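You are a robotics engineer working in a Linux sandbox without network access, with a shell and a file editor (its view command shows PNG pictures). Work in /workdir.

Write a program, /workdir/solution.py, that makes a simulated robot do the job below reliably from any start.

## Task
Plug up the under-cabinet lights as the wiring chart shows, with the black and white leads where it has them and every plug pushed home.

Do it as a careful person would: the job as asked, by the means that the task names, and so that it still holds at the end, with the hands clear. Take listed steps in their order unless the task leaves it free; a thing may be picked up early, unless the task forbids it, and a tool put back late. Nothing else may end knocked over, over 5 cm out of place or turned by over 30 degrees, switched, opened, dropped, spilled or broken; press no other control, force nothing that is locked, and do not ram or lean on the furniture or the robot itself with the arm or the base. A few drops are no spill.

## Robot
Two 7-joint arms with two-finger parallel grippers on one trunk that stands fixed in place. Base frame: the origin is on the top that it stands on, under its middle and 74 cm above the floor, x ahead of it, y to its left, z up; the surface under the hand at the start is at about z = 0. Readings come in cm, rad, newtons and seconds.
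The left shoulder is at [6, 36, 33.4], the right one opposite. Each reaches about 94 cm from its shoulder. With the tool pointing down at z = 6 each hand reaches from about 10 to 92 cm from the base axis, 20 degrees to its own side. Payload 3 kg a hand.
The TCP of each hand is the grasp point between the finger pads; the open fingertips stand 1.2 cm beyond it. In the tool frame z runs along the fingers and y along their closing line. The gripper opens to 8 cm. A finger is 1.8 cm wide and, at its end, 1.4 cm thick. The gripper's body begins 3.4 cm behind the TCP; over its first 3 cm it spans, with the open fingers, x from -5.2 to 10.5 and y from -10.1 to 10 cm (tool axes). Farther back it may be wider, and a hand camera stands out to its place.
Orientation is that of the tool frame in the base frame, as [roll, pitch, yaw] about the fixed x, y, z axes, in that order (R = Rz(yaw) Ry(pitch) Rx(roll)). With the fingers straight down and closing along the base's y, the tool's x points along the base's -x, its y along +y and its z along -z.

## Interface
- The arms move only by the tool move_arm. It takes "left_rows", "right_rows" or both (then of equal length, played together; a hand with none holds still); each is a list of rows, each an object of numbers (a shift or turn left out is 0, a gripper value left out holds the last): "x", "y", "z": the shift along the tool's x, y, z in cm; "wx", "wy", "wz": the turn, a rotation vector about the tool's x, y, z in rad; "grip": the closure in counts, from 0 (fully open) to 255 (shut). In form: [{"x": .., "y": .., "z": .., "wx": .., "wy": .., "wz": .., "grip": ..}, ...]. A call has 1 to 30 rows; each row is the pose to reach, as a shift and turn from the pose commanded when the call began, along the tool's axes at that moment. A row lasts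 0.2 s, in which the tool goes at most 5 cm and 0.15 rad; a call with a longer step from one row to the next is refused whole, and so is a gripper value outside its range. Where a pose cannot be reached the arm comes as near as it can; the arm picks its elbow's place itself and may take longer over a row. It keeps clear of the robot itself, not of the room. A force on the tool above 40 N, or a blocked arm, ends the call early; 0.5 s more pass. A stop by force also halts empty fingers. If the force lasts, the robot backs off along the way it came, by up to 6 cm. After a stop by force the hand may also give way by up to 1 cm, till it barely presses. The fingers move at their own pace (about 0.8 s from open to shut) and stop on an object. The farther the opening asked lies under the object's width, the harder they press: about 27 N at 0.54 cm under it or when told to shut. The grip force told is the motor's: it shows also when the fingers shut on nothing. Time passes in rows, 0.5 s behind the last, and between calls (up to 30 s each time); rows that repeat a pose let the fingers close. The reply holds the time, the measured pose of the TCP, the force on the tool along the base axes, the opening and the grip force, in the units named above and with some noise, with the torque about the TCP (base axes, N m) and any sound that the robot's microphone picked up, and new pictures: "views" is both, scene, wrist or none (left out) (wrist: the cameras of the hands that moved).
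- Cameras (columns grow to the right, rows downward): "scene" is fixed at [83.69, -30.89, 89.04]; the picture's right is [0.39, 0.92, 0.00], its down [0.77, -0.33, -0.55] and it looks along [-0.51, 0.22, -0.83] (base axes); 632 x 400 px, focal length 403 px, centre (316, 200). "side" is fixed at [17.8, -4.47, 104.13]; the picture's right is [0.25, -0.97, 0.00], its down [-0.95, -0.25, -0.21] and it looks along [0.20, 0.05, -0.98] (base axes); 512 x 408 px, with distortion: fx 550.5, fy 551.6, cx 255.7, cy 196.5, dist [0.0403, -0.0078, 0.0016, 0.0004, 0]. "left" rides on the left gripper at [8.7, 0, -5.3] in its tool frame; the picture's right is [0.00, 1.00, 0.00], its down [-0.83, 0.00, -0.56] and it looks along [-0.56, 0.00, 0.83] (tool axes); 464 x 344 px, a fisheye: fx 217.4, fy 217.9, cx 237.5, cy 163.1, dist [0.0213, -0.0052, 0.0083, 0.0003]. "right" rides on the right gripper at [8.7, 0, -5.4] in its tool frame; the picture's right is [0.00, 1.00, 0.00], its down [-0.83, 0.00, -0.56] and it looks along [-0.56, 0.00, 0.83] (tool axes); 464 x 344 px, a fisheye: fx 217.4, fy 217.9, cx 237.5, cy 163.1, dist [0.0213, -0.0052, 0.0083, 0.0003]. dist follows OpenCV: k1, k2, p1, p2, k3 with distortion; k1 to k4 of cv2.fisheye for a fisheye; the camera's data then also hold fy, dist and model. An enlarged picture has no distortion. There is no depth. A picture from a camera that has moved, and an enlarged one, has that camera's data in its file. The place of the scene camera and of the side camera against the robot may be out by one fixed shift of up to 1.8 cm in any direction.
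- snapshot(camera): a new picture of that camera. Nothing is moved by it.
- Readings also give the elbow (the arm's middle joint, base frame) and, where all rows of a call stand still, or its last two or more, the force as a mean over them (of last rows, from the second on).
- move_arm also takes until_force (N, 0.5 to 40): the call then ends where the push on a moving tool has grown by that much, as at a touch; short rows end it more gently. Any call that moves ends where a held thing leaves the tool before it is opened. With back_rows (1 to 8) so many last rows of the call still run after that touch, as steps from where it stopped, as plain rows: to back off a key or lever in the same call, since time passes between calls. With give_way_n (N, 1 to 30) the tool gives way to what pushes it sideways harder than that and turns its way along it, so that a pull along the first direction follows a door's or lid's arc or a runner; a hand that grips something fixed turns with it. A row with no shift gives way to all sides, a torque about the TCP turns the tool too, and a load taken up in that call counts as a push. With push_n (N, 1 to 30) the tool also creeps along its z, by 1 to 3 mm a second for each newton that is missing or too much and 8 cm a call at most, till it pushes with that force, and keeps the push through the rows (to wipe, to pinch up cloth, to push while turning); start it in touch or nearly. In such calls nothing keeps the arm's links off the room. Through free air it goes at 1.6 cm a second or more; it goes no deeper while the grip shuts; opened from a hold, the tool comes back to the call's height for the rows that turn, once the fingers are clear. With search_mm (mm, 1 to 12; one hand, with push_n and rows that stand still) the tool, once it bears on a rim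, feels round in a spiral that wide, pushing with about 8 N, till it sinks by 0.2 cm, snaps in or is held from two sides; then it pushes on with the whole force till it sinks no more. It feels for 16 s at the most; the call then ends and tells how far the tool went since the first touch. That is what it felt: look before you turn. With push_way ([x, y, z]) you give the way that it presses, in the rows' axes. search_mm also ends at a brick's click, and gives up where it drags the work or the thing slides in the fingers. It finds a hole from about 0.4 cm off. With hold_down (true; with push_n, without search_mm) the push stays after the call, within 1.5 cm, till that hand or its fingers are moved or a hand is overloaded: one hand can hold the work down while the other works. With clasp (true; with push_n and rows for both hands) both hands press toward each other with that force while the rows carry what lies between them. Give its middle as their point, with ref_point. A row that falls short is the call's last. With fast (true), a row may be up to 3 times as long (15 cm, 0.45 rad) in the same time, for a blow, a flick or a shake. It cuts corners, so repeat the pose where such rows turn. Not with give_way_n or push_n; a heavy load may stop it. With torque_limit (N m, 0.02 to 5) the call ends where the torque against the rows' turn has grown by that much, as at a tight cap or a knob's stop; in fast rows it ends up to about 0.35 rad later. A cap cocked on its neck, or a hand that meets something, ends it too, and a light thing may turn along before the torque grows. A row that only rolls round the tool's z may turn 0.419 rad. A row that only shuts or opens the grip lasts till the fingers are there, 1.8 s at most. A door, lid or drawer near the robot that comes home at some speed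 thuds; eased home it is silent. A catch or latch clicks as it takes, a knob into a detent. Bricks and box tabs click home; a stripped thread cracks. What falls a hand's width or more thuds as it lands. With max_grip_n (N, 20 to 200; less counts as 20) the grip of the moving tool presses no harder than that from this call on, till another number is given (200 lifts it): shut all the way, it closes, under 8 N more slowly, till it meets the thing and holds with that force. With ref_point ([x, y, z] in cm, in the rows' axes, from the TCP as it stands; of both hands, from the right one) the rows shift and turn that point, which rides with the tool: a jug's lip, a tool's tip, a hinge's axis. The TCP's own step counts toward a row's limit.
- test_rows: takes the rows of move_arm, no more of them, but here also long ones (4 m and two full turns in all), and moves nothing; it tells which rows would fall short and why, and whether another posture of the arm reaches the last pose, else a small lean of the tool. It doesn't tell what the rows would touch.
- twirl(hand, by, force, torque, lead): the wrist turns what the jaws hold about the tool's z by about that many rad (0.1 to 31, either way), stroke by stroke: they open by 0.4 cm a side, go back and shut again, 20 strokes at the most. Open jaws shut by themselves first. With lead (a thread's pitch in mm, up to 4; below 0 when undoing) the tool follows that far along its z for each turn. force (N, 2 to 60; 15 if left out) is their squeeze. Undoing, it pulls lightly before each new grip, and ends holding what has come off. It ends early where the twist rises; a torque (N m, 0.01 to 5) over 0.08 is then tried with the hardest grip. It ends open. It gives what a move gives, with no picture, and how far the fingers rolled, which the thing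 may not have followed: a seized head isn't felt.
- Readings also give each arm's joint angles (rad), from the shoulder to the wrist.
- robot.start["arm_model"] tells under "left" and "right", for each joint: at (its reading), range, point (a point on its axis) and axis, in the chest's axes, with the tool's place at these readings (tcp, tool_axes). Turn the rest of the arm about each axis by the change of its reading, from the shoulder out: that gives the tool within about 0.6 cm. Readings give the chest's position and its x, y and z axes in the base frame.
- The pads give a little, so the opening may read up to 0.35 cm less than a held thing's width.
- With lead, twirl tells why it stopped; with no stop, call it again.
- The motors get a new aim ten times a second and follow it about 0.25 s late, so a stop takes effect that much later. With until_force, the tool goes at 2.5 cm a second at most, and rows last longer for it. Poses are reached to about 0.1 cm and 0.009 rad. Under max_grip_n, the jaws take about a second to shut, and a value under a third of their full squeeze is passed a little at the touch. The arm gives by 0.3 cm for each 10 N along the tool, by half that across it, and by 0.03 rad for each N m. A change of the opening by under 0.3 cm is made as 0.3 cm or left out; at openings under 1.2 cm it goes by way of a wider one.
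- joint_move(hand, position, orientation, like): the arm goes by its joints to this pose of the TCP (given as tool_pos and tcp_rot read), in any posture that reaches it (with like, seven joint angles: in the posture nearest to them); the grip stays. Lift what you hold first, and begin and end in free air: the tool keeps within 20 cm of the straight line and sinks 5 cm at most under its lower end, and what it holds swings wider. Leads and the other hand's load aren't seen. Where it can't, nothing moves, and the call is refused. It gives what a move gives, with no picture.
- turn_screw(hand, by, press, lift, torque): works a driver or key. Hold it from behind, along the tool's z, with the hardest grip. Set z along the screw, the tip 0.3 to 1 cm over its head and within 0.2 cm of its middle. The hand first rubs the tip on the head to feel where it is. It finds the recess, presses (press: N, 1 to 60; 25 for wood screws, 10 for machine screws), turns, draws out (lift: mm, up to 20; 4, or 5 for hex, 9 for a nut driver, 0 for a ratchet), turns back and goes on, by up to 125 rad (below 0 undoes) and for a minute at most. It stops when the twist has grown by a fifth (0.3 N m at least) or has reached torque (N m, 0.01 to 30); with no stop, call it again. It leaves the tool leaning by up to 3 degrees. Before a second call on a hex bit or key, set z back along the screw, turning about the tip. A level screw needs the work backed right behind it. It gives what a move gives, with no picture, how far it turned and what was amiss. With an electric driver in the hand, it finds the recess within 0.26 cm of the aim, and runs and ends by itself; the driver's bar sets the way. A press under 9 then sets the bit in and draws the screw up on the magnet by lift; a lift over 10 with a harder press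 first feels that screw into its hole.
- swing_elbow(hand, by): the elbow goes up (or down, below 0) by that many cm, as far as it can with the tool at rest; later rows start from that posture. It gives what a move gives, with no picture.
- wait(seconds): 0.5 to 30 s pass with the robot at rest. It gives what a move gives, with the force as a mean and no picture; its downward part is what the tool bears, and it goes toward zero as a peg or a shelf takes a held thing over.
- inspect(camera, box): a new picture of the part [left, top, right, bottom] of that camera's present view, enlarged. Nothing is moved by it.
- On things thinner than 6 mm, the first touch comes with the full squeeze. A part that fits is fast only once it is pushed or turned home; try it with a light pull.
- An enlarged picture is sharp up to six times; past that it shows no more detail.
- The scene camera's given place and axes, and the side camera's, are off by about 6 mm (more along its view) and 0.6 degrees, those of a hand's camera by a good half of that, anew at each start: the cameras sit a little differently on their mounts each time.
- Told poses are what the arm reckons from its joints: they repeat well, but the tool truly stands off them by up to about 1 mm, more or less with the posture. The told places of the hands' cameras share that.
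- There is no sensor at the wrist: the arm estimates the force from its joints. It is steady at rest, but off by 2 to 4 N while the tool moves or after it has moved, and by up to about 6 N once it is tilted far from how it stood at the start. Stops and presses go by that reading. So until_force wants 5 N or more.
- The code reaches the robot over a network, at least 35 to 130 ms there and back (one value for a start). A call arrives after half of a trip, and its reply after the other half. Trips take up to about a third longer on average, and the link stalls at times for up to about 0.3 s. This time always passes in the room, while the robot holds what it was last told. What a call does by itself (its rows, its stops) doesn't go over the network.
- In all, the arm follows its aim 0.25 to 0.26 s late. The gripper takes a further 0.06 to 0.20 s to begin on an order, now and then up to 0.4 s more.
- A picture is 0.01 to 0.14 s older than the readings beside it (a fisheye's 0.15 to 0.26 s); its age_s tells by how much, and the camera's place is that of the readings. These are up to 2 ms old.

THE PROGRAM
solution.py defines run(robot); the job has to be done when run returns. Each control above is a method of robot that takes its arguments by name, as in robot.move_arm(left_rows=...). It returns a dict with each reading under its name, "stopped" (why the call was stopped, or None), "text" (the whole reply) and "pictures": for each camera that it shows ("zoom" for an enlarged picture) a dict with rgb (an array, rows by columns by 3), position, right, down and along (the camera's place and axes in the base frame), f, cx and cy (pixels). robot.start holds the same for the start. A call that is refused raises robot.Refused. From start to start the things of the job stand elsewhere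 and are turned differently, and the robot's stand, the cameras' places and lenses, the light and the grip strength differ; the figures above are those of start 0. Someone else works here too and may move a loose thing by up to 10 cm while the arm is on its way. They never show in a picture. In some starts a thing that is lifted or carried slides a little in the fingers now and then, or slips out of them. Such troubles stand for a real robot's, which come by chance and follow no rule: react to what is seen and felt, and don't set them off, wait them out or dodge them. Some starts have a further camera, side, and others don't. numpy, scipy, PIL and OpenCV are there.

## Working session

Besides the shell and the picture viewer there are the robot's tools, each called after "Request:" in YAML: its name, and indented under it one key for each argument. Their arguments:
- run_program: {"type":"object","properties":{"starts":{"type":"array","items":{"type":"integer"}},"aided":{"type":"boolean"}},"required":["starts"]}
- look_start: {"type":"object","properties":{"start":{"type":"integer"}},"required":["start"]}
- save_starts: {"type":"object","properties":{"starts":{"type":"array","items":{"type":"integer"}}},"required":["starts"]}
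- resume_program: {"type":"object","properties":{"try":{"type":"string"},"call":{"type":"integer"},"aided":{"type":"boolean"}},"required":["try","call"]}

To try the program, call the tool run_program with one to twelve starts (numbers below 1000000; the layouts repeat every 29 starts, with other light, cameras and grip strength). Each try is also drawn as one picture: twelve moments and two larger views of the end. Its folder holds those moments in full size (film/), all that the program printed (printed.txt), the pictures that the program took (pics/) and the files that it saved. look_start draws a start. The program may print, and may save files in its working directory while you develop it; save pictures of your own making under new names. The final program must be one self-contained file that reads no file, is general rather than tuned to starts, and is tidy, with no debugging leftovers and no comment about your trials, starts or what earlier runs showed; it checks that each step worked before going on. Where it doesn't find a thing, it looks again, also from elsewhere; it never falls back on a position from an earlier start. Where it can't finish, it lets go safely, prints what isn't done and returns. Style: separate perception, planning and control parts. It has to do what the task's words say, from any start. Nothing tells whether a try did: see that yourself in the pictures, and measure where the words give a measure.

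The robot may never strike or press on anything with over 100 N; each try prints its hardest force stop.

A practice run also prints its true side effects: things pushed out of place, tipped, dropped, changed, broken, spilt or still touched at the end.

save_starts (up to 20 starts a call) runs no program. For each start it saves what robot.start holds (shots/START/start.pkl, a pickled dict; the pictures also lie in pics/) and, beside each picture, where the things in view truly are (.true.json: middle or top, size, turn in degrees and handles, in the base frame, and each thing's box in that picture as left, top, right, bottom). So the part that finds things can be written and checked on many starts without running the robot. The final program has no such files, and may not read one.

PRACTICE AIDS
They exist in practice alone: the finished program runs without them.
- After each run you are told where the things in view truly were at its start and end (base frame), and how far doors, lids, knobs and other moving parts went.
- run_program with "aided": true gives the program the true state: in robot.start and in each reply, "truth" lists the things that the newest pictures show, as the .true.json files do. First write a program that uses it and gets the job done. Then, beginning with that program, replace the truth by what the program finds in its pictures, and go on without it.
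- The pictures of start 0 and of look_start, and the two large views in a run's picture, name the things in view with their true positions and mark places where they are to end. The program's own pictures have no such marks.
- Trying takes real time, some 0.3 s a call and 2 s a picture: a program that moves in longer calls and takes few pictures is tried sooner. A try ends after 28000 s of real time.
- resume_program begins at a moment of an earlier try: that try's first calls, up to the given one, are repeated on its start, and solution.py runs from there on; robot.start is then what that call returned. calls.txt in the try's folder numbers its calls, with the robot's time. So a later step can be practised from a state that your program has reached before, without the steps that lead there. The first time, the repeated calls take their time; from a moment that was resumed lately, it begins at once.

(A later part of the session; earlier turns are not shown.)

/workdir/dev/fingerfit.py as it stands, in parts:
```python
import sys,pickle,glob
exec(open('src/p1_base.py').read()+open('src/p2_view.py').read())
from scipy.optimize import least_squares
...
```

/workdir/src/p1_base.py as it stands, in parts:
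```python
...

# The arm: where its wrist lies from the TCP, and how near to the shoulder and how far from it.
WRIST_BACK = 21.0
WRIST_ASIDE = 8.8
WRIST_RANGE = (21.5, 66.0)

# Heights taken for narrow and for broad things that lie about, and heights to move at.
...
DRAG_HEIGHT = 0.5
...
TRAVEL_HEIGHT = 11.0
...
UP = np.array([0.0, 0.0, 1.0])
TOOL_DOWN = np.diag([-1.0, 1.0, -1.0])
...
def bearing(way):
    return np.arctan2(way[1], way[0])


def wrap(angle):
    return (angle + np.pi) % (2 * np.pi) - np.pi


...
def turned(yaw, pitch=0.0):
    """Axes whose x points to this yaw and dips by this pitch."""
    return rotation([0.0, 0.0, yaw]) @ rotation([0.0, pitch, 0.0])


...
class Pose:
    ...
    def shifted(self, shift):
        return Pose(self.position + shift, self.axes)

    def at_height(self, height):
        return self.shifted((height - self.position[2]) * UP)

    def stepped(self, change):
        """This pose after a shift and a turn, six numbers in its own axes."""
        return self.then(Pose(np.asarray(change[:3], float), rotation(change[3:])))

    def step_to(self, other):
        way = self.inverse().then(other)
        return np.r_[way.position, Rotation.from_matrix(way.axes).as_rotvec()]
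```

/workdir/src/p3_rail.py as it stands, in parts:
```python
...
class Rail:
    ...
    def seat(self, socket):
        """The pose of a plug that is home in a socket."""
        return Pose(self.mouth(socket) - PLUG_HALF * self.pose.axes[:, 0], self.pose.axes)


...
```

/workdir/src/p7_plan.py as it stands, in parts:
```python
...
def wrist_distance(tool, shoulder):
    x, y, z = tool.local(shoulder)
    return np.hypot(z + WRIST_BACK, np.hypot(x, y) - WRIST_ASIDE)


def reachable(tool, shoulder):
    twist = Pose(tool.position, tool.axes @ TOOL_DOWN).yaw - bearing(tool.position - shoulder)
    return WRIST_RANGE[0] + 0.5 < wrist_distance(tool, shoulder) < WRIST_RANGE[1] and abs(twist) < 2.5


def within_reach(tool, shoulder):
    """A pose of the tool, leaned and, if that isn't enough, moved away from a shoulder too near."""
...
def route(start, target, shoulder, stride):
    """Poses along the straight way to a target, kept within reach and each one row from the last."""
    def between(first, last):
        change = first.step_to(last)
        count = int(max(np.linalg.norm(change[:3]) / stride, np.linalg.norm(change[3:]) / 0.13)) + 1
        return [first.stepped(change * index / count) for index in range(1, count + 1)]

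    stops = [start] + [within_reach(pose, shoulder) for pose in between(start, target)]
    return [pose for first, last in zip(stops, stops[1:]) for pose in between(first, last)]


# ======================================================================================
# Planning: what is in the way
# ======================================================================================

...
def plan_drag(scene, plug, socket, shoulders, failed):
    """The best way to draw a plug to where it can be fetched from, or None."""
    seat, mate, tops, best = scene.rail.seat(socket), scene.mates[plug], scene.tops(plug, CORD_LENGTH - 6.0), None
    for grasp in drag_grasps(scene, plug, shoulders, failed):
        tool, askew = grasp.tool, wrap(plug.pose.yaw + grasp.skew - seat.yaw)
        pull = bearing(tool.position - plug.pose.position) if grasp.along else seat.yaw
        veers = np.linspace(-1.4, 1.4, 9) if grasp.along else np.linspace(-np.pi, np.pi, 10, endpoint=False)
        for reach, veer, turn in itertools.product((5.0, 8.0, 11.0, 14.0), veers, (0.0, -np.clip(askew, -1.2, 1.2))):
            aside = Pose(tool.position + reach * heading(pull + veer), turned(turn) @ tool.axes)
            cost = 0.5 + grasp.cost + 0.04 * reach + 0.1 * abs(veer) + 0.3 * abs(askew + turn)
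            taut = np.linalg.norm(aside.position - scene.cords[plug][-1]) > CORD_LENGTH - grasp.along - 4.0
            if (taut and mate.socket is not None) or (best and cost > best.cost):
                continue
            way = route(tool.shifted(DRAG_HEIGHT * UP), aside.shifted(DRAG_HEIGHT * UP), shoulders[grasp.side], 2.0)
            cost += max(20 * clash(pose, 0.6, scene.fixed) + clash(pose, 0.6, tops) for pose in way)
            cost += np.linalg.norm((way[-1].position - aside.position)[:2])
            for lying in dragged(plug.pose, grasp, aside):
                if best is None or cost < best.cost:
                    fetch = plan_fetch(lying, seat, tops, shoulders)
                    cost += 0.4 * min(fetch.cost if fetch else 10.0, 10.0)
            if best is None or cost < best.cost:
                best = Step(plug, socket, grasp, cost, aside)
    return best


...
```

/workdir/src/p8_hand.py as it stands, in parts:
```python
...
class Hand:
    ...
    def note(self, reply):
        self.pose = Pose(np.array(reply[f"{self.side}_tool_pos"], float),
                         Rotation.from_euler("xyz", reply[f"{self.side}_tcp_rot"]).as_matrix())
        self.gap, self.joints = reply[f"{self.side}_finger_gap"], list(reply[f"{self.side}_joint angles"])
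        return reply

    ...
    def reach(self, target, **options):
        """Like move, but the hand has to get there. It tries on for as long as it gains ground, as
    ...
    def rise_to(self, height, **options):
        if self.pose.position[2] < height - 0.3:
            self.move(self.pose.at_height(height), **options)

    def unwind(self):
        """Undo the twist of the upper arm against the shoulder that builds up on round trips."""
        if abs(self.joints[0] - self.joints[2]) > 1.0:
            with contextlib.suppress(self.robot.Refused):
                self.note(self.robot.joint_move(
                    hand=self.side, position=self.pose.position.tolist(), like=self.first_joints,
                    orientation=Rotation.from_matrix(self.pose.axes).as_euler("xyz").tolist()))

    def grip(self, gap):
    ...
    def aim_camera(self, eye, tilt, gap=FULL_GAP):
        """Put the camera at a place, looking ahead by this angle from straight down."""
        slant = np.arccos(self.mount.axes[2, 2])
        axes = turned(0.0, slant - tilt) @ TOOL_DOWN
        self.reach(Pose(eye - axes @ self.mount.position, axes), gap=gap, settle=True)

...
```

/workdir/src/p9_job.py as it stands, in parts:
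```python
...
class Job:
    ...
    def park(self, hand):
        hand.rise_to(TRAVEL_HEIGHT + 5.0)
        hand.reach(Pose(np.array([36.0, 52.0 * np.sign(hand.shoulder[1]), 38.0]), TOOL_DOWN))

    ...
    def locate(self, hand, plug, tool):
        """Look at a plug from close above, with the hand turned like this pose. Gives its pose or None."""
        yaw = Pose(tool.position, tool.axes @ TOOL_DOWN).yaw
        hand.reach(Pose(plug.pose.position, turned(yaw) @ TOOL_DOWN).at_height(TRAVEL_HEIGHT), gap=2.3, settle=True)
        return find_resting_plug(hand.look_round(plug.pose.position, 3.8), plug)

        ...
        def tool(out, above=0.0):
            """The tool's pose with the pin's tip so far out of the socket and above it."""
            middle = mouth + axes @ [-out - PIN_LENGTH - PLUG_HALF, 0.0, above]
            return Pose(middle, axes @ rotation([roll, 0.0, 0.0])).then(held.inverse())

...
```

```bash
cd /workdir; python3 - <<'E'
import re
def sub(f,a,b):
    s=open(f).read(); assert s.count(a)==1,(f,a,s.count(a)); open(f,'w').write(s.replace(a,b))
sub('src/p1_base.py','''# The arm: where its wrist lies from the TCP, and how near to the shoulder and how far from it.
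WRIST_BACK = 21.0
WRIST_ASIDE = 8.8
WRIST_RANGE = (21.5, 66.0)
''','''# The arm: where its wrist lies from the TCP, and how near to the shoulder and how far from it;
# how far inward the hand points in the middle of the last joint's range, and how far it may twist from there.
WRIST_BACK = 21.0
WRIST_ASIDE = 8.8
WRIST_RANGE = (21.5, 66.0)
TWIST_MIDDLE = np.pi / 4
MOST_TWIST = 2.4
''')
sub('src/p7_plan.py','''def reachable(tool, shoulder):
    twist = Pose(tool.position, tool.axes @ TOOL_DOWN).yaw - bearing(tool.position - shoulder)
    return WRIST_RANGE[0] + 0.5 < wrist_distance(tool, shoulder) < WRIST_RANGE[1] and abs(twist) < 2.5
''','''def twist(tool, shoulder):
    """How far the last joint is turned from the middle of its range."""
    return wrap(bearing(-tool.axes[:, 0]) - bearing(tool.position - shoulder) + np.sign(shoulder[1]) * TWIST_MIDDLE)


def reachable(tool, shoulder):
    return (WRIST_RANGE[0] + 0.5 < wrist_distance(tool, shoulder) < WRIST_RANGE[1]
            and abs(twist(tool, shoulder)) < MOST_TWIST)
''')
sub('src/p7_plan.py','''    """Poses along the straight way to a target, kept within reach and each one row from the last."""
    def between(first, last):
        change = first.step_to(last)
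        count = int(max(np.linalg.norm(change[:3]) / stride, np.linalg.norm(change[3:]) / 0.13)) + 1
        return [first.stepped(change * index / count) for index in range(1, count + 1)]

    stops = [start] + [within_reach(pose, shoulder) for pose in between(start, target)]
    return [pose for first, last in zip(stops, stops[1:]) for pose in between(first, last)]
''','''    """Poses along the straight way to a target, kept within reach and each one row from the last.
    The hand turns the way round that its last joint allows."""
    def filled(stops):
        for first, last in zip(stops, stops[1:]):
            change = first.step_to(last)
            count = int(max(np.linalg.norm(change[:3]) / stride, np.linalg.norm(change[3:]) / 0.13)) + 1
            yield from (first.stepped(change * index / count) for index in range(1, count + 1))

    before, after = [bearing(pose.position - shoulder) + twist(pose, shoulder) for pose in (start, target)]
    halfway = Pose((start.position + target.position) / 2, turned((after - before) / 2) @ start.axes)
    straight = filled([start, halfway, target] if abs(after - before) > 2.5 else [start, target])
    return list(filled([start] + [within_reach(pose, shoulder) for pose in straight]))
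''')
sub('src/p7_plan.py','''            if (taut and mate.socket is not None) or (best and cost > best.cost):
                continue
''','''            wrung = abs(twist(aside, shoulder)) > MOST_TWIST
            if wrung or (taut and mate.socket is not None) or (best and cost > best.cost):
                continue
''')
sub('src/p7_plan.py','''        tool, askew = grasp.tool, wrap(plug.pose.yaw + grasp.skew - seat.yaw)
''','''        tool, shoulder, askew = grasp.tool, shoulders[grasp.side], wrap(plug.pose.yaw + grasp.skew - seat.yaw)
''')
sub('src/p7_plan.py','''aside.shifted(DRAG_HEIGHT * UP), shoulders[grasp.side], 2.0)''','''aside.shifted(DRAG_HEIGHT * UP), shoulder, 2.0)''')
sub('src/p8_hand.py','''    def unwind(self):
        """Undo the twist of the upper arm against the shoulder that builds up on round trips."""
        if abs(self.joints[0] - self.joints[2]) > 1.0:
            with contextlib.suppress(self.robot.Refused):
                self.note(self.robot.joint_move(
                    hand=self.side, position=self.pose.position.tolist(), like=self.first_joints,
                    orientation=Rotation.from_matrix(self.pose.axes).as_euler("xyz").tolist()))
''','''    def swing(self, target):
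        """Go by the joints, if the arm can, to a pose in free air, in a posture like the first one."""
        with contextlib.suppress(self.robot.Refused):
            self.note(self.robot.joint_move(
                hand=self.side, position=target.position.tolist(), like=self.first_joints,
                orientation=Rotation.from_matrix(target.axes).as_euler("xyz").tolist()))

    def travel(self, target, **options):
        """Like reach, for an empty hand and a high target: an arm that is stuck goes by its joints."""
        try:
            self.reach(target, **options)
        except Mishap:
            self.rise_to(2 * TRAVEL_HEIGHT)
            self.swing(within_reach(target, self.shoulder))
            self.reach(target, **options)

    def unwind(self):
        """Undo the turn of the upper arm against the shoulder that builds up on round trips."""
        if abs(self.joints[0] - self.joints[2]) > 1.0:
            self.swing(self.pose)
''')
sub('src/p8_hand.py','''        self.reach(Pose(eye - axes''','''        self.travel(Pose(eye - axes''')
sub('src/p9_job.py','''        hand.reach(Pose(np.array([36.0''','''        hand.travel(Pose(np.array([36.0''')
sub('src/p9_job.py','''        yaw = Pose(tool.position, tool.axes @ TOOL_DOWN).yaw
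        hand.reach(Pose(plug.pose.position, turned(yaw) @ TOOL_DOWN).at_height(TRAVEL_HEIGHT), gap=2.3, settle=True)
''','''        upright = turned(bearing(-tool.axes[:, 0])) @ TOOL_DOWN
        hand.reach(Pose(plug.pose.position, upright).at_height(TRAVEL_HEIGHT), gap=2.3, settle=True)
''')
E
cat dev/rec.py; cat dev/drop.py; cat dev/v_step.py; dev/build.sh
```

```text
# ---- development recorder (not part of the final program) ----
import pickle as _pk, time as _tm, traceback as _tb
_LOG=[]; _TXT=[]
def _plain(x):
    if isinstance(x,(View,Pose,Plug,Lead,Rail,Grasp,Step,Wire)): return ('@',type(x).__name__,{k:_plain(v) for k,v in vars(x).items()})
    if isinstance(x,(list,tuple)): return [_plain(v) for v in x]
    if isinstance(x,dict): return {k:_plain(v) for k,v in x.items()}
    if isinstance(x,(Scene,TableMap,Hand,Job)): return None
    return x
def _say(*a): _TXT.append(' '.join(str(np.round(v,2)) if isinstance(v,(np.ndarray,float)) else str(v) for v in a))
_N=[0]
def _wrap(name):
    f=globals()[name]
    def g(*a,**k):
        pa=_plain(a); r=f(*a,**k); _LOG.append((name,_N[0],pa,_plain(r)))
        if name=='next_step' and r: _say('== call',_N[0],'step',SOCKETS[r.socket],r.plug.colour,r.grasp.side,r.plug.pose.position[:2],'yaw',round(np.degrees(r.plug.pose.yaw)),'clash',float(r.grasp.clash),'pitch',r.grasp.pitch,'cost',float(r.cost),*(('DRAG',r.grasp.along,r.grasp.skew,(r.aside.position-r.grasp.tool.position)[:2]) if r.aside else ()))
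        if name=='next_step' and not r: _say('== call',_N[0],'NO STEP')
        if name=='read_chart': _say('chart',r and ' '.join('%s%d-%d'%(x.colour[0],*x.sockets) for x in r))
        if name=='plan_roll' and r: _say('roll',r)
        if name=='find_leads': _say('leads',a[1][0].colour,np.array([l.cost for l in r]).round(0),[len(l.cord)/2 for l in r])
        if name in('find_resting_plug','find_held_plug'):
            g0=a[1].pose if name=='find_resting_plug' else a[1]
            d=r and g0.inverse().then(r)
            _say(_N[0],name[5:],*((d.position,np.degrees(Rotation.from_matrix(d.axes).as_rotvec()).round(1)) if r else ['NONE']))
        if name=='meeting_point': _say('mouth',r,r-a[1])
        if name=='find_socket' and r is None: _say('socket NONE')
        return r
    globals()[name]=g
for _n in ('find_mount','find_resting_plug','find_held_plug','find_socket','meeting_point','next_step','find_leads','find_rail','read_chart','plan_roll'): _wrap(_n)
_tm_init=TableMap.__init__
def _tmi(self,views,low,high,cell):
    _LOG.append(('table',_N[0],_plain((views,low,high,cell)),None)); _tm_init(self,views,low,high,cell)
TableMap.__init__=_tmi
class _Robot:
    def __init__(s,r): s._r=r; s.start=r.start; s.Refused=r.Refused
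    def __getattr__(s,n):
        def g(**k):
            rep=getattr(s._r,n)(**k); _N[0]+=1
            if n!='inspect':
                side=k.get('hand') or ('left' if 'left_rows' in k else 'right')
                if n=='joint_move': _say('  call',_N[0],'unwind',side,rep[side+'_joint angles'],rep[side+'_tool_pos'],rep['time'])
                _LOG.append(('call',_N[0],k,{a:b for a,b in rep.items() if a not in('pictures','text')}))
                if rep.get('stopped') or rep.get('heard') or 'push_n' in k: _say('  call',_N[0],side,'stopped:',str(rep.get('stopped')).split(': ',1)[-1][:70],'heard:',rep.get('heard'),rep[side+'_tool_pos'],'F',rep[side+'_contact_force'],'gap',rep[side+'_finger_gap'],*[(b) for a,b in rep.items() if 'went since' in a])
            elif rep.get('truth'): _LOG.append(('truth',_N[0],None,rep['truth']))
            return rep
        return g
_run=run
def print(*a,_p=print): _say('PRINT',*a); _p(*a)
def run(robot):
    try: _run(_Robot(robot))
    except Exception: print(_tb.format_exc())
    open('log.txt','w').write('\n'.join(_TXT)+'\n'); _pk.dump(_LOG,open('log.pkl','wb'))

# ---- development only: lets the held plug fall at random moments, to practise the recovery ----
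_play=Hand.play; _rng=[None]
def _dplay(self,rows,**o):
    if _rng[0] is None: _rng[0]=np.random.default_rng(int(abs(self.robot.start['left_tool_pos'][1]*977+self.robot.start['pictures']['left']['rgb'].sum())))
    g=_rng[0]
    if self.taken_at and self.gap>1.0 and o.get('until_force') in (8.0,) and len(rows)>5 and g.random()<0.11:
        k=int(g.integers(len(rows)//3,len(rows)))+1
        _play(self,rows[:k],**o); _say('DROP at',self.pose.position)
        _play(self,[{'grip':185},{},{}]); r=_play(self,[{'grip':255},{}])
        return dict(r,stopped='the held thing left the tool')
    return _play(self,rows,**o)
Hand.play=_dplay
# v_step.py RUN call... : replays the planner on a logged survey (no failures known)
exec(open('/workdir/dev/load.py').read())
def scene_at(L,call):
    rail=[r for n,c,a,r in L if n=='find_rail'][-1]
    table=TableMap(*[a for n,c,a,r in L if n=='table' and c==call][0])
    leads=[l for n,c,a,r in L if n=='find_leads' and c==call for l in r]
    sc=Scene(table,rail,leads); taken={p.socket:p for l in leads for p in l.plugs if p.socket is not None}
    return table,sc,assign_sockets(leads,WIRES,rail,taken)
if __name__=='__main__' and len(sys.argv)>2:
    L=getlog(sys.argv[1]); ims=[]
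    for call in map(int,sys.argv[2:]):
        table,sc,pairs=scene_at(L,call); t=time.time()
        st=next_step(sc,pairs,SH,[]); print(call,time.time()-t,st and (SOCKETS[st.socket],st.cost,st.grasp.side,st.grasp.clash,st.grasp.along,st.aside and st.aside.position-st.grasp.tool.position))
        for p,s in pairs[:3]:
            print(' ',SOCKETS[s],[(g.side,round(g.cost,1),round(g.clash,2),g.along,g.skew) for g in drag_grasps(sc,p,SH,[])]); d=plan_drag(sc,p,s,SH,[]); print('  drag',d and d.cost)
        ims.append(draw_plan(table,sc,[st] if st else []))
    cv2.imwrite('dev/t.png',np.vstack(ims))
```

Request:
run_program:
  starts: [99,73,74,76,77,78,79,80,81,82,84,85]

```text
start 99: the program ran to its end; ended at 693 s after 364 calls; force stops 0; side effects: none; picture: runs/020_start99/film.png
truly, at the start (base frame, cm): black lead middle [23.7, 35.7, 0.3]; black plug middle [33.9, 41.2, 0.7], turned -79.0 degrees; black plug middle [35.2, 34.3, 0.7], turned -79.0 degrees; black lead middle [24.2, 23.7, 0.3]; black plug middle [35.7, 25.3, 0.7], turned -100.0 degrees; black plug middle [34.5, 18.4, 0.7], turned -100.0 degrees; white lead middle [28.2, 6.0, 0.3]; white plug middle [37.6, 12.7, 0.7], turned -71.0 degrees; white plug middle [39.8, 6.2, 0.7], turned -77.0 degrees; white lead middle [27.3, -0.3, 0.4]; white plug middle [38.9, 1.0, 0.7], turned -100.0 degrees; white plug middle [37.3, -5.8, 0.7], turned -104.0 degrees; white lead middle [28.7, -10.4, 0.3]; white plug middle [40.3, -11.2, 0.7], turned -111.0 degrees; white plug middle [37.7, -17.7, 0.7], turned -111.0 degrees; white lead middle [32.2, -37.1, 0.3]
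truly, at the end (base frame, cm): black lead middle [36.2, 37.7, 1.9]; black plug middle [47.1, 41.5, 3.5], turned -90.0 degrees; black plug middle [47.1, 33.0, 3.5], turned -90.0 degrees; black lead middle [36.6, 20.0, 1.8]; black plug middle [47.1, 28.0, 3.5], turned -90.0 degrees; black plug middle [47.1, 11.7, 3.5], turned -90.0 degrees; white lead middle [36.4, 13.5, 1.6]; white plug middle [47.1, 20.0, 3.5], turned -90.0 degrees; white plug middle [47.1, 6.9, 3.5], turned -90.0 degrees; white lead middle [36.4, -4.3, 1.7]; white plug middle [47.1, 2.1, 3.5], turned -90.0 degrees; white plug middle [47.1, -11.0, 3.5], turned -90.0 degrees; white lead middle [36.7, -11.2, 1.7]; white plug middle [47.1, -2.7, 3.5], turned -90.0 degrees; white plug middle [47.1, -19.5, 3.5], turned -90.0 degrees; white lead middle [36.2, -31.5, 1.7]
The plug for SPLITTER IN needs another try: the fingers don't hold the cord: they are 0.00 cm apart
Every plug is home.

start 73: the program ran to its end; ended at 671 s after 332 calls; force stops 0; side effects: none; picture: runs/020_start73/film.png
truly, at the start (base frame, cm): black lead middle [17.4, 11.1, 0.3]; black plug middle [28.8, 11.7, 0.7], turned -106.0 degrees; black plug middle [27.1, 4.3, 0.7], turned -106.0 degrees; black lead middle [29.6, 3.3, 0.3]; black plug middle [38.9, 10.1, 0.7], turned -71.0 degrees; black plug middle [41.2, 3.5, 0.7], turned -71.0 degrees; white lead middle [24.5, -8.1, 0.3]; white plug middle [36.6, -8.9, 0.7], turned -111.0 degrees; white plug middle [33.1, -15.4, 0.7], turned -108.0 degrees; white lead middle [31.6, -16.8, 0.3]; white plug middle [43.1, -18.8, 0.7], turned -118.0 degrees; white plug middle [39.8, -25.0, 0.7], turned -118.0 degrees; white lead middle [26.9, -39.8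, 0.3]; white plug middle [37.7, -37.4, 0.7], turned -88.0 degrees; white plug middle [38.0, -44.4, 0.7], turned -88.0 degrees; white lead middle [17.3, -52.2, 0.3]
truly, at the end (base frame, cm): black lead middle [36.2, 17.4, 1.7]; black plug middle [47.0, 21.5, 3.5], turned -89.0 degrees; black plug middle [47.1, 13.0, 3.5], turned -90.0 degrees; black lead middle [36.6, -0.2, 1.8]; black plug middle [47.1, 8.0, 3.5], turned -91.0 degrees; black plug middle [47.1, -8.3, 3.5], turned -90.0 degrees; white lead middle [36.4, -6.4, 1.7]; white plug middle [47.1, 0.0, 3.5], turned -90.0 degrees; white plug middle [47.1, -13.1, 3.5], turned -90.0 degrees; white lead middle [36.4, -23.8, 1.6]; white plug middle [47.1, -17.9, 3.5], turned -90.0 degrees; white plug middle [47.1, -31.0, 3.5], turned -90.0 degrees; white lead middle [36.7, -30.4, 1.8]; white plug middle [47.1, -22.7, 3.5], turned -89.0 degrees; white plug middle [47.1, -39.5, 3.5], turned -90.0 degrees; white lead middle [31.3, -60.6, 1.1]
Not plugged: LIGHT BAR LINK

start 74: the program ran to its end; ended at 657 s after 319 calls; force stops 0; side effects: none; picture: runs/020_start74/film.png
truly, at the start (base frame, cm): black lead middle [30.8, 32.6, 0.3]; black plug middle [41.9, 35.8, 0.7], turned -92.0 degrees; black plug middle [41.7, 28.8, 0.7], turned -92.0 degrees; black lead middle [32.2, 29.8, 0.3]; black plug middle [43.5, 32.4, 0.7], turned -95.0 degrees; black plug middle [42.9, 25.4, 0.7], turned -95.0 degrees; white lead middle [28.1, 9.0, 0.3]; white plug middle [36.5, 17.0, 0.7], turned -64.0 degrees; white plug middle [39.6, 10.7, 0.7], turned -64.0 degrees; white lead middle [32.0, -6.9, 0.6]; white plug middle [39.4, 1.9, 0.7], turned -60.0 degrees; white plug middle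 [42.9, -4.2, 0.7], turned -61.0 degrees; white lead middle [24.9, -6.3, 0.3]; white plug middle [36.5, -7.1, 0.7], turned -111.0 degrees; white plug middle [34.0, -13.6, 0.7], turned -111.0 degrees; white lead middle [27.9, -18.6, 0.3]
truly, at the end (base frame, cm): black lead middle [36.7, 39.9, 1.6]; black plug middle [47.1, 46.5, 3.5], turned -89.0 degrees; black plug middle [47.1, 38.0, 3.5], turned -90.0 degrees; black lead middle [37.4, 27.2, 1.6]; black plug middle [47.1, 33.0, 3.5], turned -90.0 degrees; black plug middle [47.0, 16.6, 3.5], turned -88.0 degrees; white lead middle [36.4, 18.3, 1.7]; white plug middle [47.1, 25.0, 3.5], turned -90.0 degrees; white plug middle [47.1, 11.9, 3.5], turned -90.0 degrees; white lead middle [36.5, 0.3, 1.7]; white plug middle [47.1, 7.1, 3.5], turned -90.0 degrees; white plug middle [47.1, -6.0, 3.5], turned -90.0 degrees; white lead middle [36.7, -6.1, 1.7]; white plug middle [47.1, 2.3, 3.5], turned -90.0 degrees; white plug middle [47.1, -14.5, 3.5], turned -90.0 degrees; white lead middle [36.2, -26.5, 1.8]
Every plug is home.

start 76: the program ran to its end; ended at 594 s after 299 calls; force stops 0; side effects: none; picture: runs/020_start76/film.png
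truly, at the start (base frame, cm): black lead middle [31.5, 35.8, 0.3]; black plug middle [38.9, 44.8, 0.7], turned -57.0 degrees; black plug middle [42.7, 38.9, 0.7], turned -57.0 degrees; black lead middle [25.1, 17.4, 0.4]; black plug middle [35.9, 21.6, 0.7], turned -86.0 degrees; black plug middle [36.3, 14.6, 0.7], turned -86.0 degrees; white lead middle [31.7, 15.2, 0.3]; white plug middle [43.0, 18.0, 0.7], turned -94.0 degrees; white plug middle [42.5, 11.0, 0.7], turned -94.0 degrees; white lead middle [31.2, -3.0, 0.3]; white plug middle [42.3, 0.5, 0.7], turned -90.0 degrees; white plug middle [42.2, -6.5, 0.7], turned -90.0 degrees; white lead middle [24.3, -8.6, 0.4]; white plug middle [35.7, -10.8, 0.7], turned -118.0 degrees; white plug middle [32.3, -17.0, 0.7], turned -119.0 degrees; white lead middle [24.1, -24.4, 0.3]
truly, at the end (base frame, cm): black lead middle [36.2, 42.5, 1.7]; black plug middle [47.1, 46.5, 3.5], turned -90.0 degrees; black plug middle [47.1, 38.0, 3.5], turned -90.0 degrees; black lead middle [36.6, 24.8, 1.8]; black plug middle [47.1, 33.0, 3.5], turned -90.0 degrees; black plug middle [47.1, 16.7, 3.5], turned -90.0 degrees; white lead middle [36.4, 19.0, 1.7]; white plug middle [47.1, 25.0, 3.5], turned -90.0 degrees; white plug middle [47.1, 11.9, 3.5], turned -90.0 degrees; white lead middle [36.4, 0.4, 1.7]; white plug middle [47.1, 7.1, 3.5], turned -90.0 degrees; white plug middle [47.1, -6.0, 3.5], turned -90.0 degrees; white lead middle [36.7, -6.0, 1.8]; white plug middle [47.1, 2.3, 3.5], turned -90.0 degrees; white plug middle [47.1, -14.5, 3.5], turned -90.0 degrees; white lead middle [36.2, -26.5, 1.7]
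Every plug is home.

start 77: the program ran to its end; ended at 724 s after 359 calls; force stops 0; side effects: none; picture: runs/020_start77/film.png
truly, at the start (base frame, cm): black lead middle [30.0, 52.3, 0.3]; black plug middle [41.6, 52.1, 0.7], turned -109.0 degrees; black plug middle [39.4, 45.5, 0.7], turned -109.0 degrees; black lead middle [33.0, 32.1, 0.3]; black plug middle [44.0, 35.6, 0.7], turned -90.0 degrees; black plug middle [44.0, 28.6, 0.7], turned -90.0 degrees; white lead middle [32.3, 22.1, 0.3]; white plug middle [43.8, 23.4, 0.7], turned -101.0 degrees; white plug middle [42.5, 16.5, 0.7], turned -101.0 degrees; white lead middle [26.9, 0.4, 0.3]; white plug middle [37.3, 5.9, 0.7], turned -70.0 degrees; white plug middle [38.1, -0.7, 0.7], turned -79.0 degrees; white lead middle [29.2, -10.2, 0.3]; white plug middle [40.0, -6.4, 0.7], turned -84.0 degrees; white plug middle [40.5, -13.3, 0.7], turned -89.0 degrees; white lead middle [19.4, -11.7, 0.3]
truly, at the end (base frame, cm): black lead middle [36.2, 47.1, 1.7]; black plug middle [47.1, 51.5, 3.5], turned -90.0 degrees; black plug middle [47.1, 43.0, 3.5], turned -90.0 degrees; black lead middle [36.7, 29.3, 1.8]; black plug middle [47.1, 38.0, 3.5], turned -90.0 degrees; black plug middle [47.1, 21.7, 3.5], turned -90.0 degrees; white lead middle [36.4, 23.3, 1.7]; white plug middle [47.1, 30.0, 3.5], turned -90.0 degrees; white plug middle [47.0, 16.9, 3.5], turned -90.0 degrees; white lead middle [36.4, 5.5, 1.6]; white plug middle [47.1, 12.1, 3.5], turned -90.0 degrees; white plug middle [47.1, -1.0, 3.5], turned -90.0 degrees; white lead middle [36.8, -2.1, 1.7]; white plug middle [47.1, 7.3, 3.5], turned -90.0 degrees; white plug middle [47.1, -9.5, 3.5],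 turned -90.0 degrees; white lead middle [36.2, -21.8, 1.8]
The plug for LIGHT BAR LINK needs another try: stopped in row 2 (right hand): the force on the tool changed by as much as was asked; the commanded pose now lies on the row's line, as far along as the tool got
The plug for SPLITTER IN needs another try: the hand fell short
Every plug is home.

start 78: the program ran to its end; ended at 634 s after 319 calls; force stops 0; side effects: none; picture: runs/020_start78/film.png
truly, at the start (base frame, cm): black lead middle [29.7, 29.6, 0.3]; black plug middle [37.3, 37.8, 0.7], turned -54.0 degrees; black plug middle [41.4, 32.1, 0.7], turned -54.0 degrees; black lead middle [22.5, 20.2, 0.3]; black plug middle [33.3, 24.5, 0.7], turned -85.0 degrees; black plug middle [33.8, 17.5, 0.7], turned -84.0 degrees; white lead middle [29.4, 13.2, 0.4]; white plug middle [40.7, 10.8, 0.7], turned -121.0 degrees; white plug middle [37.4, 4.7, 0.7], turned -121.0 degrees; white lead middle [28.5, -6.7, 0.3]; white plug middle [39.5, -3.2, 0.7], turned -90.0 degrees; white plug middle [39.5, -10.2, 0.7], turned -90.0 degrees; white lead middle [24.7, -22.4, 0.3]; white plug middle [31.1, -12.6, 0.7], turned -52.0 degrees; white plug middle [35.4, -18.1, 0.7], turned -52.0 degrees; white lead middle [29.1, -26.4, 0.3]
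truly, at the end (base frame, cm): black lead middle [36.3, 38.6, 1.7]; black plug middle [47.1, 41.5, 3.5], turned -90.0 degrees; black plug middle [47.1, 33.0, 3.5], turned -90.0 degrees; black lead middle [36.6, 19.6, 1.7]; black plug middle [47.1, 28.0, 3.5], turned -90.0 degrees; black plug middle [47.1, 11.7, 3.5], turned -90.0 degrees; white lead middle [36.4, 13.8, 1.8]; white plug middle [47.1, 20.0, 3.5], turned -90.0 degrees; white plug middle [47.1, 6.9, 3.5], turned -90.0 degrees; white lead middle [36.4, -4.4, 1.6]; white plug middle [47.1, 2.1, 3.5], turned -90.0 degrees; white plug middle [47.1, -11.0, 3.5], turned -89.0 degrees; white lead middle [37.7, -14.1, 1.8]; white plug middle [47.1, -2.7, 3.5], turned -90.0 degrees; white plug middle [47.1, -19.5, 3.5], turned -90.0 degrees; white lead middle [37.3, -28.1, 1.8]
Every plug is home.

start 79: the program ran to its end; ended at 697 s after 352 calls; force stops 0; side effects: none; picture: runs/020_start79/film.png
truly, at the start (base frame, cm): black lead middle [30.3, 29.4, 0.3]; black plug middle [41.4, 33.0, 0.7], turned -89.0 degrees; black plug middle [41.5, 26.0, 0.7], turned -89.0 degrees; black lead middle [29.7, 12.0, 0.3]; black plug middle [41.2, 13.6, 0.7], turned -100.0 degrees; black plug middle [40.0, 6.7, 0.7], turned -100.0 degrees; white lead middle [30.8, -4.9, 0.3]; white plug middle [40.5, 1.6, 0.7], turned -74.0 degrees; white plug middle [42.4, -5.2, 0.7], turned -74.0 degrees; white lead middle [27.4, -17.8, 0.5]; white plug middle [37.4, -12.3, 0.7], turned -77.0 degrees; white plug middle [38.9, -19.1, 0.7], turned -77.0 degrees; white lead middle [19.3, -16.7, 0.3]; white plug middle [30.4, -13.6, 0.7], turned -92.0 degrees; white plug middle [30.2, -20.6,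 0.7], turned -92.0 degrees; white lead middle [29.8, -32.0, 0.3]
truly, at the end (base frame, cm): black lead middle [36.2, 27.0, 1.7]; black plug middle [47.1, 31.5, 3.5], turned -90.0 degrees; black plug middle [47.1, 23.0, 3.5], turned -90.0 degrees; black lead middle [36.6, 9.9, 1.7]; black plug middle [47.0, 18.0, 3.5], turned -90.0 degrees; black plug middle [47.1, 1.7, 3.5], turned -90.0 degrees; white lead middle [36.4, 3.3, 1.7]; white plug middle [47.1, 10.0, 3.5], turned -90.0 degrees; white plug middle [47.1, -3.1, 3.5], turned -90.0 degrees; white lead middle [36.5, -14.2, 1.7]; white plug middle [47.1, -7.9, 3.5], turned -90.0 degrees; white plug middle [47.1, -21.0, 3.5], turned -90.0 degrees; white lead middle [36.7, -21.2, 1.7]; white plug middle [47.1, -12.7, 3.5], turned -90.0 degrees; white plug middle [47.1, -29.5, 3.5], turned -90.0 degrees; white lead middle [36.2, -42.0, 1.7]
Every plug is home.

start 80: the program ran to its end; ended at 594 s after 302 calls; force stops 0; side effects: none; picture: runs/020_start80/film.png
truly, at the start (base frame, cm): black lead middle [23.4, 22.7, 0.3]; black plug middle [35.0, 22.4, 0.7], turned -109.0 degrees; black plug middle [32.7, 15.8, 0.7], turned -109.0 degrees; black lead middle [22.1, 8.8, 0.3]; black plug middle [33.7, 7.7, 0.7], turned -113.0 degrees; black plug middle [30.9, 1.2, 0.7], turned -113.0 degrees; white lead middle [32.8, 2.3, 0.3]; white plug middle [44.2, 4.4, 0.7], turned -97.0 degrees; white plug middle [43.3, -2.5, 0.7], turned -97.0 degrees; white lead middle [24.7, -8.9, 0.3]; white plug middle [35.9, -5.9, 0.7], turned -93.0 degrees; white plug middle [35.6, -12.9, 0.7], turned -93.0 degrees; white lead middle [30.8, -33.4, 0.3]; white plug middle [39.7, -25.9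, 0.7], turned -67.0 degrees; white plug middle [42.4, -32.4, 0.7], turned -67.0 degrees; white lead middle [24.1, -44.5, 0.3]
truly, at the end (base frame, cm): black lead middle [36.2, 27.6, 1.7]; black plug middle [47.1, 31.5, 3.5], turned -90.0 degrees; black plug middle [47.1, 23.0, 3.5], turned -90.0 degrees; black lead middle [36.6, 9.8, 1.8]; black plug middle [47.1, 18.0, 3.5], turned -90.0 degrees; black plug middle [47.1, 1.7, 3.5], turned -90.0 degrees; white lead middle [36.4, 4.0, 1.7]; white plug middle [47.1, 10.0, 3.5], turned -90.0 degrees; white plug middle [47.1, -3.1, 3.5], turned -90.0 degrees; white lead middle [36.4, -14.3, 1.7]; white plug middle [47.1, -7.9, 3.5], turned -90.0 degrees; white plug middle [47.1, -21.0, 3.5], turned -90.0 degrees; white lead middle [36.7, -21.0, 1.9]; white plug middle [47.1, -12.7, 3.5], turned -90.0 degrees; white plug middle [47.1, -29.5, 3.5], turned -90.0 degrees; white lead middle [36.2, -42.0, 1.7]
Every plug is home.

start 81: the program ran to its end; ended at 748 s after 371 calls; force stops 1, the hardest at 40 N; side effects: none; picture: runs/020_start81/film.png
truly, at the start (base frame, cm): black lead middle [28.3, 53.3, 0.3]; black plug middle [39.7, 55.9, 0.7], turned -95.0 degrees; black plug middle [39.1, 48.9, 0.7], turned -95.0 degrees; black lead middle [26.2, 33.3, 0.3]; black plug middle [37.2, 37.2, 0.7], turned -88.0 degrees; black plug middle [37.4, 30.2, 0.7], turned -88.0 degrees; white lead middle [28.1, 18.0, 0.3]; white plug middle [38.2, 23.6, 0.7], turned -78.0 degrees; white plug middle [39.6, 16.8, 0.7], turned -78.0 degrees; white lead middle [32.9, 6.5, 0.3]; white plug middle [43.9, 10.3, 0.7], turned -88.0 degrees; white plug middle [44.1, 3.3, 0.7], turned -88.0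 degrees; white lead middle [29.2, -8.7, 0.3]; white plug middle [39.9, -4.0, 0.7], turned -84.0 degrees; white plug middle [40.6, -11.0, 0.7], turned -84.0 degrees; white lead middle [22.4, -18.0, 0.3]
truly, at the end (base frame, cm): black lead middle [36.2, 46.8, 1.7]; black plug middle [47.1, 51.5, 3.5], turned -90.0 degrees; black plug middle [47.1, 43.0, 3.5], turned -90.0 degrees; black lead middle [36.6, 30.0, 1.7]; black plug middle [47.1, 38.0, 3.5], turned -90.0 degrees; black plug middle [47.1, 21.7, 3.5], turned -90.0 degrees; white lead middle [36.4, 23.3, 1.7]; white plug middle [47.1, 30.0, 3.5], turned -90.0 degrees; white plug middle [47.1, 16.9, 3.5], turned -90.0 degrees; white lead middle [36.4, 5.6, 1.7]; white plug middle [47.1, 12.1, 3.5], turned -90.0 degrees; white plug middle [47.1, -1.0, 3.5], turned -90.0 degrees; white lead middle [36.7, -1.2, 1.8]; white plug middle [47.1, 7.3, 3.5], turned -90.0 degrees; white plug middle [47.1, -9.5, 3.5], turned -90.0 degrees; white lead middle [36.2, -21.5, 1.7]
The plug for SUPPLY OUT needs another try: stopped in row 2 (left hand): the force on the tool changed by as much as was asked; the commanded pose now lies on the row's line, as far along as the tool got
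The plug for SUPPLY OUT needs another try: stopped in row 2 (left hand): the force on the tool changed by as much as was asked; the commanded pose now lies on the row's line, as far along as the tool got
Every plug is home.

start 82: the program ran to its end; ended at 595 s after 298 calls; force stops 0; side effects: none; picture: runs/020_start82/film.png
truly, at the start (base frame, cm): black lead middle [26.9, 39.0, 0.3]; black plug middle [38.4, 37.2, 0.7], turned -116.0 degrees; black plug middle [35.3, 31.0, 0.7], turned -116.0 degrees; black lead middle [26.9, 26.4, 0.3]; black plug middle [38.3, 24.6, 0.7], turned -117.0 degrees; black plug middle [35.2, 18.3, 0.7], turned -117.0 degrees; white lead middle [28.3, 6.1, 0.3]; white plug middle [38.5, 11.7, 0.7], turned -79.0 degrees; white plug middle [39.9, 4.9, 0.7], turned -79.0 degrees; white lead middle [26.4, -8.6, 0.3]; white plug middle [37.6, -5.5, 0.7], turned -92.0 degrees; white plug middle [37.3, -12.5, 0.7], turned -92.0 degrees; white lead middle [22.8, -20.3, 0.3]; white plug middle [34.2, -18.0, 0.7], turned -96.0 degrees; white plug middle [33.5, -24.9, 0.7], turned -96.0 degrees; white lead middle [23.4, -39.3, 0.3]
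truly, at the end (base frame, cm): black lead middle [36.2, 32.1, 1.7]; black plug middle [47.1, 36.5, 3.5], turned -91.0 degrees; black plug middle [47.1, 28.0, 3.5], turned -90.0 degrees; black lead middle [36.6, 15.0, 1.8]; black plug middle [47.1, 23.0, 3.5], turned -90.0 degrees; black plug middle [47.1, 6.7, 3.5], turned -90.0 degrees; white lead middle [36.4, 8.7, 1.7]; white plug middle [47.0, 15.1, 3.5], turned -92.0 degrees; white plug middle [47.1, 1.9, 3.5], turned -90.0 degrees; white lead middle [36.4, -9.3, 1.7]; white plug middle [47.1, -2.9, 3.5], turned -90.0 degrees; white plug middle [47.1, -16.0, 3.5], turned -90.0 degrees; white lead middle [36.7, -16.2, 1.8]; white plug middle [47.1, -7.7, 3.5], turned -90.0 degrees; white plug middle [47.1, -24.5, 3.5], turned -90.0 degrees; white lead middle [36.2, -36.8, 1.7]
Every plug is home.

start 84: the program ran to its end; ended at 697 s after 335 calls; force stops 0; side effects: none; picture: runs/020_start84/film.png
truly, at the start (base frame, cm): black lead middle [25.8, 46.2, 0.3]; black plug middle [37.1, 43.3, 0.7], turned -122.0 degrees; black plug middle [33.4, 37.3, 0.7], turned -122.0 degrees; black lead middle [24.6, 22.9, 0.3]; black plug middle [34.4, 29.3, 0.7], turned -74.0 degrees; black plug middle [36.3, 22.6, 0.7], turned -74.0 degrees; white lead middle [31.8, 16.9, 0.3]; white plug middle [43.1, 21.5, 0.7], turned -97.0 degrees; white plug middle [42.2, 14.5, 0.7], turned -97.0 degrees; white lead middle [31.0, 3.4, 0.3]; white plug middle [41.6, 8.1, 0.7], turned -84.0 degrees; white plug middle [42.3, 1.1, 0.7], turned -84.0 degrees; white lead middle [21.3, -7.2, 0.3]; white plug middle [32.8, -6.1, 0.7], turned -102.0 degrees; white plug middle [31.4, -13.0, 0.7],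 turned -102.0 degrees; white lead middle [32.3, -24.9, 0.3]
truly, at the end (base frame, cm): black lead middle [36.2, 42.6, 1.7]; black plug middle [47.1, 46.5, 3.5], turned -90.0 degrees; black plug middle [47.1, 38.0, 3.5], turned -90.0 degrees; black lead middle [36.6, 25.1, 1.7]; black plug middle [47.1, 33.0, 3.5], turned -90.0 degrees; black plug middle [47.1, 16.7, 3.5], turned -90.0 degrees; white lead middle [36.6, 16.7, 1.7]; white plug middle [47.1, 25.0, 3.5], turned -90.0 degrees; white plug middle [47.1, 11.9, 3.5], turned -90.0 degrees; white lead middle [36.4, 0.5, 1.6]; white plug middle [47.1, 7.1, 3.5], turned -90.0 degrees; white plug middle [47.1, -6.0, 3.5], turned -90.0 degrees; white lead middle [36.7, -6.2, 1.8]; white plug middle [47.1, 2.3, 3.5], turned -90.0 degrees; white plug middle [47.1, -14.5, 3.5], turned -90.0 degrees; white lead middle [36.2, -26.5, 1.7]
Every plug is home.

start 85: the program ran to its end; ended at 657 s after 344 calls; force stops 0; side effects: none; picture: runs/020_start85/film.png
truly, at the start (base frame, cm): black lead middle [24.2, 40.2, 0.3]; black plug middle [35.3, 43.7, 0.7], turned -90.0 degrees; black plug middle [35.3, 36.7, 0.7], turned -90.0 degrees; black lead middle [26.3, 15.8, 0.3]; black plug middle [35.0, 24.0, 0.7], turned -57.0 degrees; black plug middle [37.2, 17.7, 0.7], turned -67.0 degrees; white lead middle [32.7, 7.6, 0.3]; white plug middle [43.7, 11.4, 0.7], turned -88.0 degrees; white plug middle [43.8, 4.3, 0.7], turned -91.0 degrees; white lead middle [28.4, -4.2, 0.3]; white plug middle [39.9, -2.2, 0.7], turned -98.0 degrees; white plug middle [38.9, -9.2, 0.7], turned -98.0 degrees; white lead middle [33.0, -17.7, 0.3]; white plug middle [44.0, -13.9, 0.7], turned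 -88.0 degrees; white plug middle [44.2, -20.9, 0.7], turned -88.0 degrees; white lead middle [28.2, -33.8, 0.3]
truly, at the end (base frame, cm): black lead middle [36.2, 37.5, 1.7]; black plug middle [47.1, 41.5, 3.5], turned -90.0 degrees; black plug middle [47.1, 33.0, 3.5], turned -90.0 degrees; black lead middle [36.7, 19.7, 1.8]; black plug middle [47.1, 28.0, 3.5], turned -90.0 degrees; black plug middle [47.1, 11.7, 3.5], turned -90.0 degrees; white lead middle [36.4, 13.5, 1.7]; white plug middle [47.1, 20.0, 3.5], turned -90.0 degrees; white plug middle [47.1, 6.9, 3.5], turned -90.0 degrees; white lead middle [36.4, -4.3, 1.7]; white plug middle [47.1, 2.1, 3.5], turned -90.0 degrees; white plug middle [47.1, -11.0, 3.5], turned -90.0 degrees; white lead middle [36.7, -11.1, 1.8]; white plug middle [47.1, -2.7, 3.5], turned -90.0 degrees; white plug middle [47.1, -19.5, 3.5], turned -90.0 degrees; white lead middle [36.2, -31.4, 1.7]
Every plug is home.
```

```bash
cd /workdir; cp solution.py dev/sol_020.py; cat dev/summ.sh; dev/summ.sh 020; tail -60 runs/020_start73/log.txt
```

```text
#!/bin/bash
# summ.sh RUNPREFIX : the unusual lines of each log
for d in /workdir/runs/$1*; do echo "# $(basename $d) steps $(grep -c '^== call' $d/log.txt) drags $(grep -c DRAG $d/log.txt)"; grep -E "DROP|PRINT (The|Not|Stop|Trace)|NONE|NO STEP|couldn|heard: (thud|cr)" $d/log.txt | cut -c1-130
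awk '/held_plug \[/{s=$0; gsub(/[][]/," "); if ($3^2>0.04 || $5^2>0.03 || $7^2>12) print s}' $d/log.txt; done
# 020_start73 steps 19 drags 1
== call 275 NO STEP
300 resting_plug NONE
302 resting_plug NONE
304 resting_plug NONE
== call 310 NO STEP
== call 314 NO STEP
== call 318 NO STEP
== call 322 NO STEP
== call 326 NO STEP
== call 330 NO STEP
PRINT Not plugged: LIGHT BAR LINK
# 020_start74 steps 13 drags 1
# 020_start76 steps 12 drags 0
# 020_start77 steps 15 drags 2
220 held_plug NONE
222 held_plug NONE
PRINT The plug for LIGHT BAR LINK needs another try: stopped in row 2 (right hand): the force on the tool changed by as much as wa
PRINT The plug for SPLITTER IN needs another try: the hand fell short
260 held_plug [ 0.07 -0.01  0.2 ] [-0.  -3.6  0.3]
# 020_start78 steps 13 drags 1
  call 268 right stopped: None heard: thud [34.15, 0.26, 53.48] F [3.0, -0.7, -0.4] gap 8.0
# 020_start79 steps 15 drags 3
# 020_start80 steps 12 drags 0
socket NONE
# 020_start81 steps 17 drags 4
PRINT The plug for SUPPLY OUT needs another try: stopped in row 2 (left hand): the force on the tool changed by as much as was ask
PRINT The plug for SUPPLY OUT needs another try: stopped in row 2 (left hand): the force on the tool changed by as much as was ask
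# 020_start82 steps 12 drags 0
# 020_start84 steps 14 drags 2
# 020_start85 steps 15 drags 3
# 020_start99 steps 16 drags 4
PRINT The plug for SPLITTER IN needs another try: the fingers don't hold the cord: they are 0.00 cm apart
  call 210 right stopped: it sank and bears again, or is held from two sides; the commanded pose heard: snap [47.0, -13.17, 4.24] F [-3.4, -0.6, -2.6] gap 1.22 [0.71, 0.0, 0.0]
leads black [ 7. 11.] [38.0, 37.5]
leads white [2. 3. 3. 4.] [38.0, 38.5, 39.0, 36.0]
== call 217 step SPLITTER IN black right [41.4  3.4] yaw 20 clash 0.0 pitch 0.0 cost 0.96
219 resting_plug [0.04 0.07 0.  ] [ 0.   0.  -1.3]
225 held_plug [ 0.03 -0.01 -0.  ] [-0.5  0.3 -0.2]
mouth [48.52 -8.36  3.48] [-0.04 -0.04 -0.02]
227 held_plug [-0.    0.   -0.01] [-0.6  0.4  0. ]
mouth [48.51 -8.37  3.48] [-0.05 -0.05 -0.02]
  call 230 right stopped: it sank and bears again, or is held from two sides; the commanded pose heard: snap [47.44, -8.35, 4.43] F [-2.8, -0.5, -1.8] gap 1.22 [0.73, 0.03, -0.02]
leads black [ 7. 13.] [38.0, 38.0]
leads white [3. 3. 3. 3.] [36.5, 38.5, 38.5, 39.0]
== call 237 step DIMMER OUT black left [39.3 10. ] yaw 35 clash 0.0 pitch 0.0 cost -0.47
240 resting_plug [-0.25  0.15  0.  ] [0.  0.  1.8]
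246 held_plug [ 0.01 -0.   -0.02] [-0.2  1.1 -0.3]
mouth [48.4   7.94  3.44] [-0.16 -0.04 -0.06]
248 held_plug [ 0.01 -0.   -0.01] [-0.1  0.4 -0.1]
mouth [48.39  7.95  3.44] [-0.17 -0.03 -0.06]
  call 250 left stopped: the force on the tool changed by as much as was asked; the commanded p heard: None [46.03, 7.94, 4.27] F [-1.9, 2.0, 0.7] gap 1.22
  call 251 left stopped: it sank and bears again, or is held from two sides; the commanded pose heard: snap [46.83, 8.01, 4.36] F [-2.2, 4.0, -0.6] gap 1.22 [0.71, 0.05, 0.12]
leads black [3. 7.] [38.5, 39.0]
leads white [3. 4. 4. 5.] [36.5, 39.5, 39.5, 39.0]
== call 258 step LIGHT BAR LINK white right [ 26.1 -45.1] yaw 75 clash 0.0 pitch -0.12 cost 1.86 DRAG 8.0 0.0 [-1.12 -7.92]
261 resting_plug [ 0.51 -0.15  0.  ] [ 0.   0.  -1.9]
leads black [ 6. 14.] [38.0, 38.0]
leads white [ 3.  3.  3. 21.] [38.5, 39.0, 39.0, 37.5]
== call 275 NO STEP
278 resting_plug [ 0.12 -0.04  0.  ] [0.  0.  0.5]
280 resting_plug [0.15 0.03 0.  ] [ 0.   0.  -0.2]
282 resting_plug [0.16 0.05 0.  ] [ 0.   0.  -0.8]
286 resting_plug [0.03 0.02 0.  ] [ 0.   0.  -0.1]
288 resting_plug [0.24 0.06 0.  ] [ 0.   0.  -0.2]
290 resting_plug [0.01 0.06 0.  ] [ 0.   0.  -0.3]
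292 resting_plug [0.02 0.01 0.  ] [ 0.   0.  -0.1]
294 resting_plug [0.05 0.   0.  ] [0.  0.  0.3]
296 resting_plug [-0.04  0.01  0.  ] [ 0.   0.  -0.1]
298 resting_plug [0.03 0.02 0.  ] [ 0.   0.  -0.3]
300 resting_plug NONE
302 resting_plug NONE
304 resting_plug NONE
306 resting_plug [ 0.06 -0.01  0.  ] [0.  0.  0.1]
leads black [12. 20.] [38.0, 38.5]
leads white [ 4.  4.  5. 14.] [39.5, 38.5, 39.0, 36.0]
== call 310 NO STEP
leads black [ 5. 11.] [37.5, 38.0]
leads white [ 2.  2.  2. 27.] [38.5, 38.0, 38.5, 33.5]
== call 314 NO STEP
leads black [ 6. 14.] [37.5, 38.0]
leads white [ 2.  3.  3. 17.] [38.5, 39.0, 38.5, 36.5]
== call 318 NO STEP
leads black [12. 20.] [38.0, 38.5]
leads white [ 4.  4.  4. 19.] [39.5, 39.0, 39.0, 38.0]
== call 322 NO STEP
leads black [ 6. 11.] [37.5, 38.0]
leads white [ 2.  2.  3. 21.] [38.5, 38.0, 38.5, 35.0]
== call 326 NO STEP
leads black [ 7. 13.] [37.5, 38.0]
leads white [ 2.  2.  3. 14.] [38.5, 38.5, 38.0, 35.5]
== call 330 NO STEP
PRINT Not plugged: LIGHT BAR LINK
```

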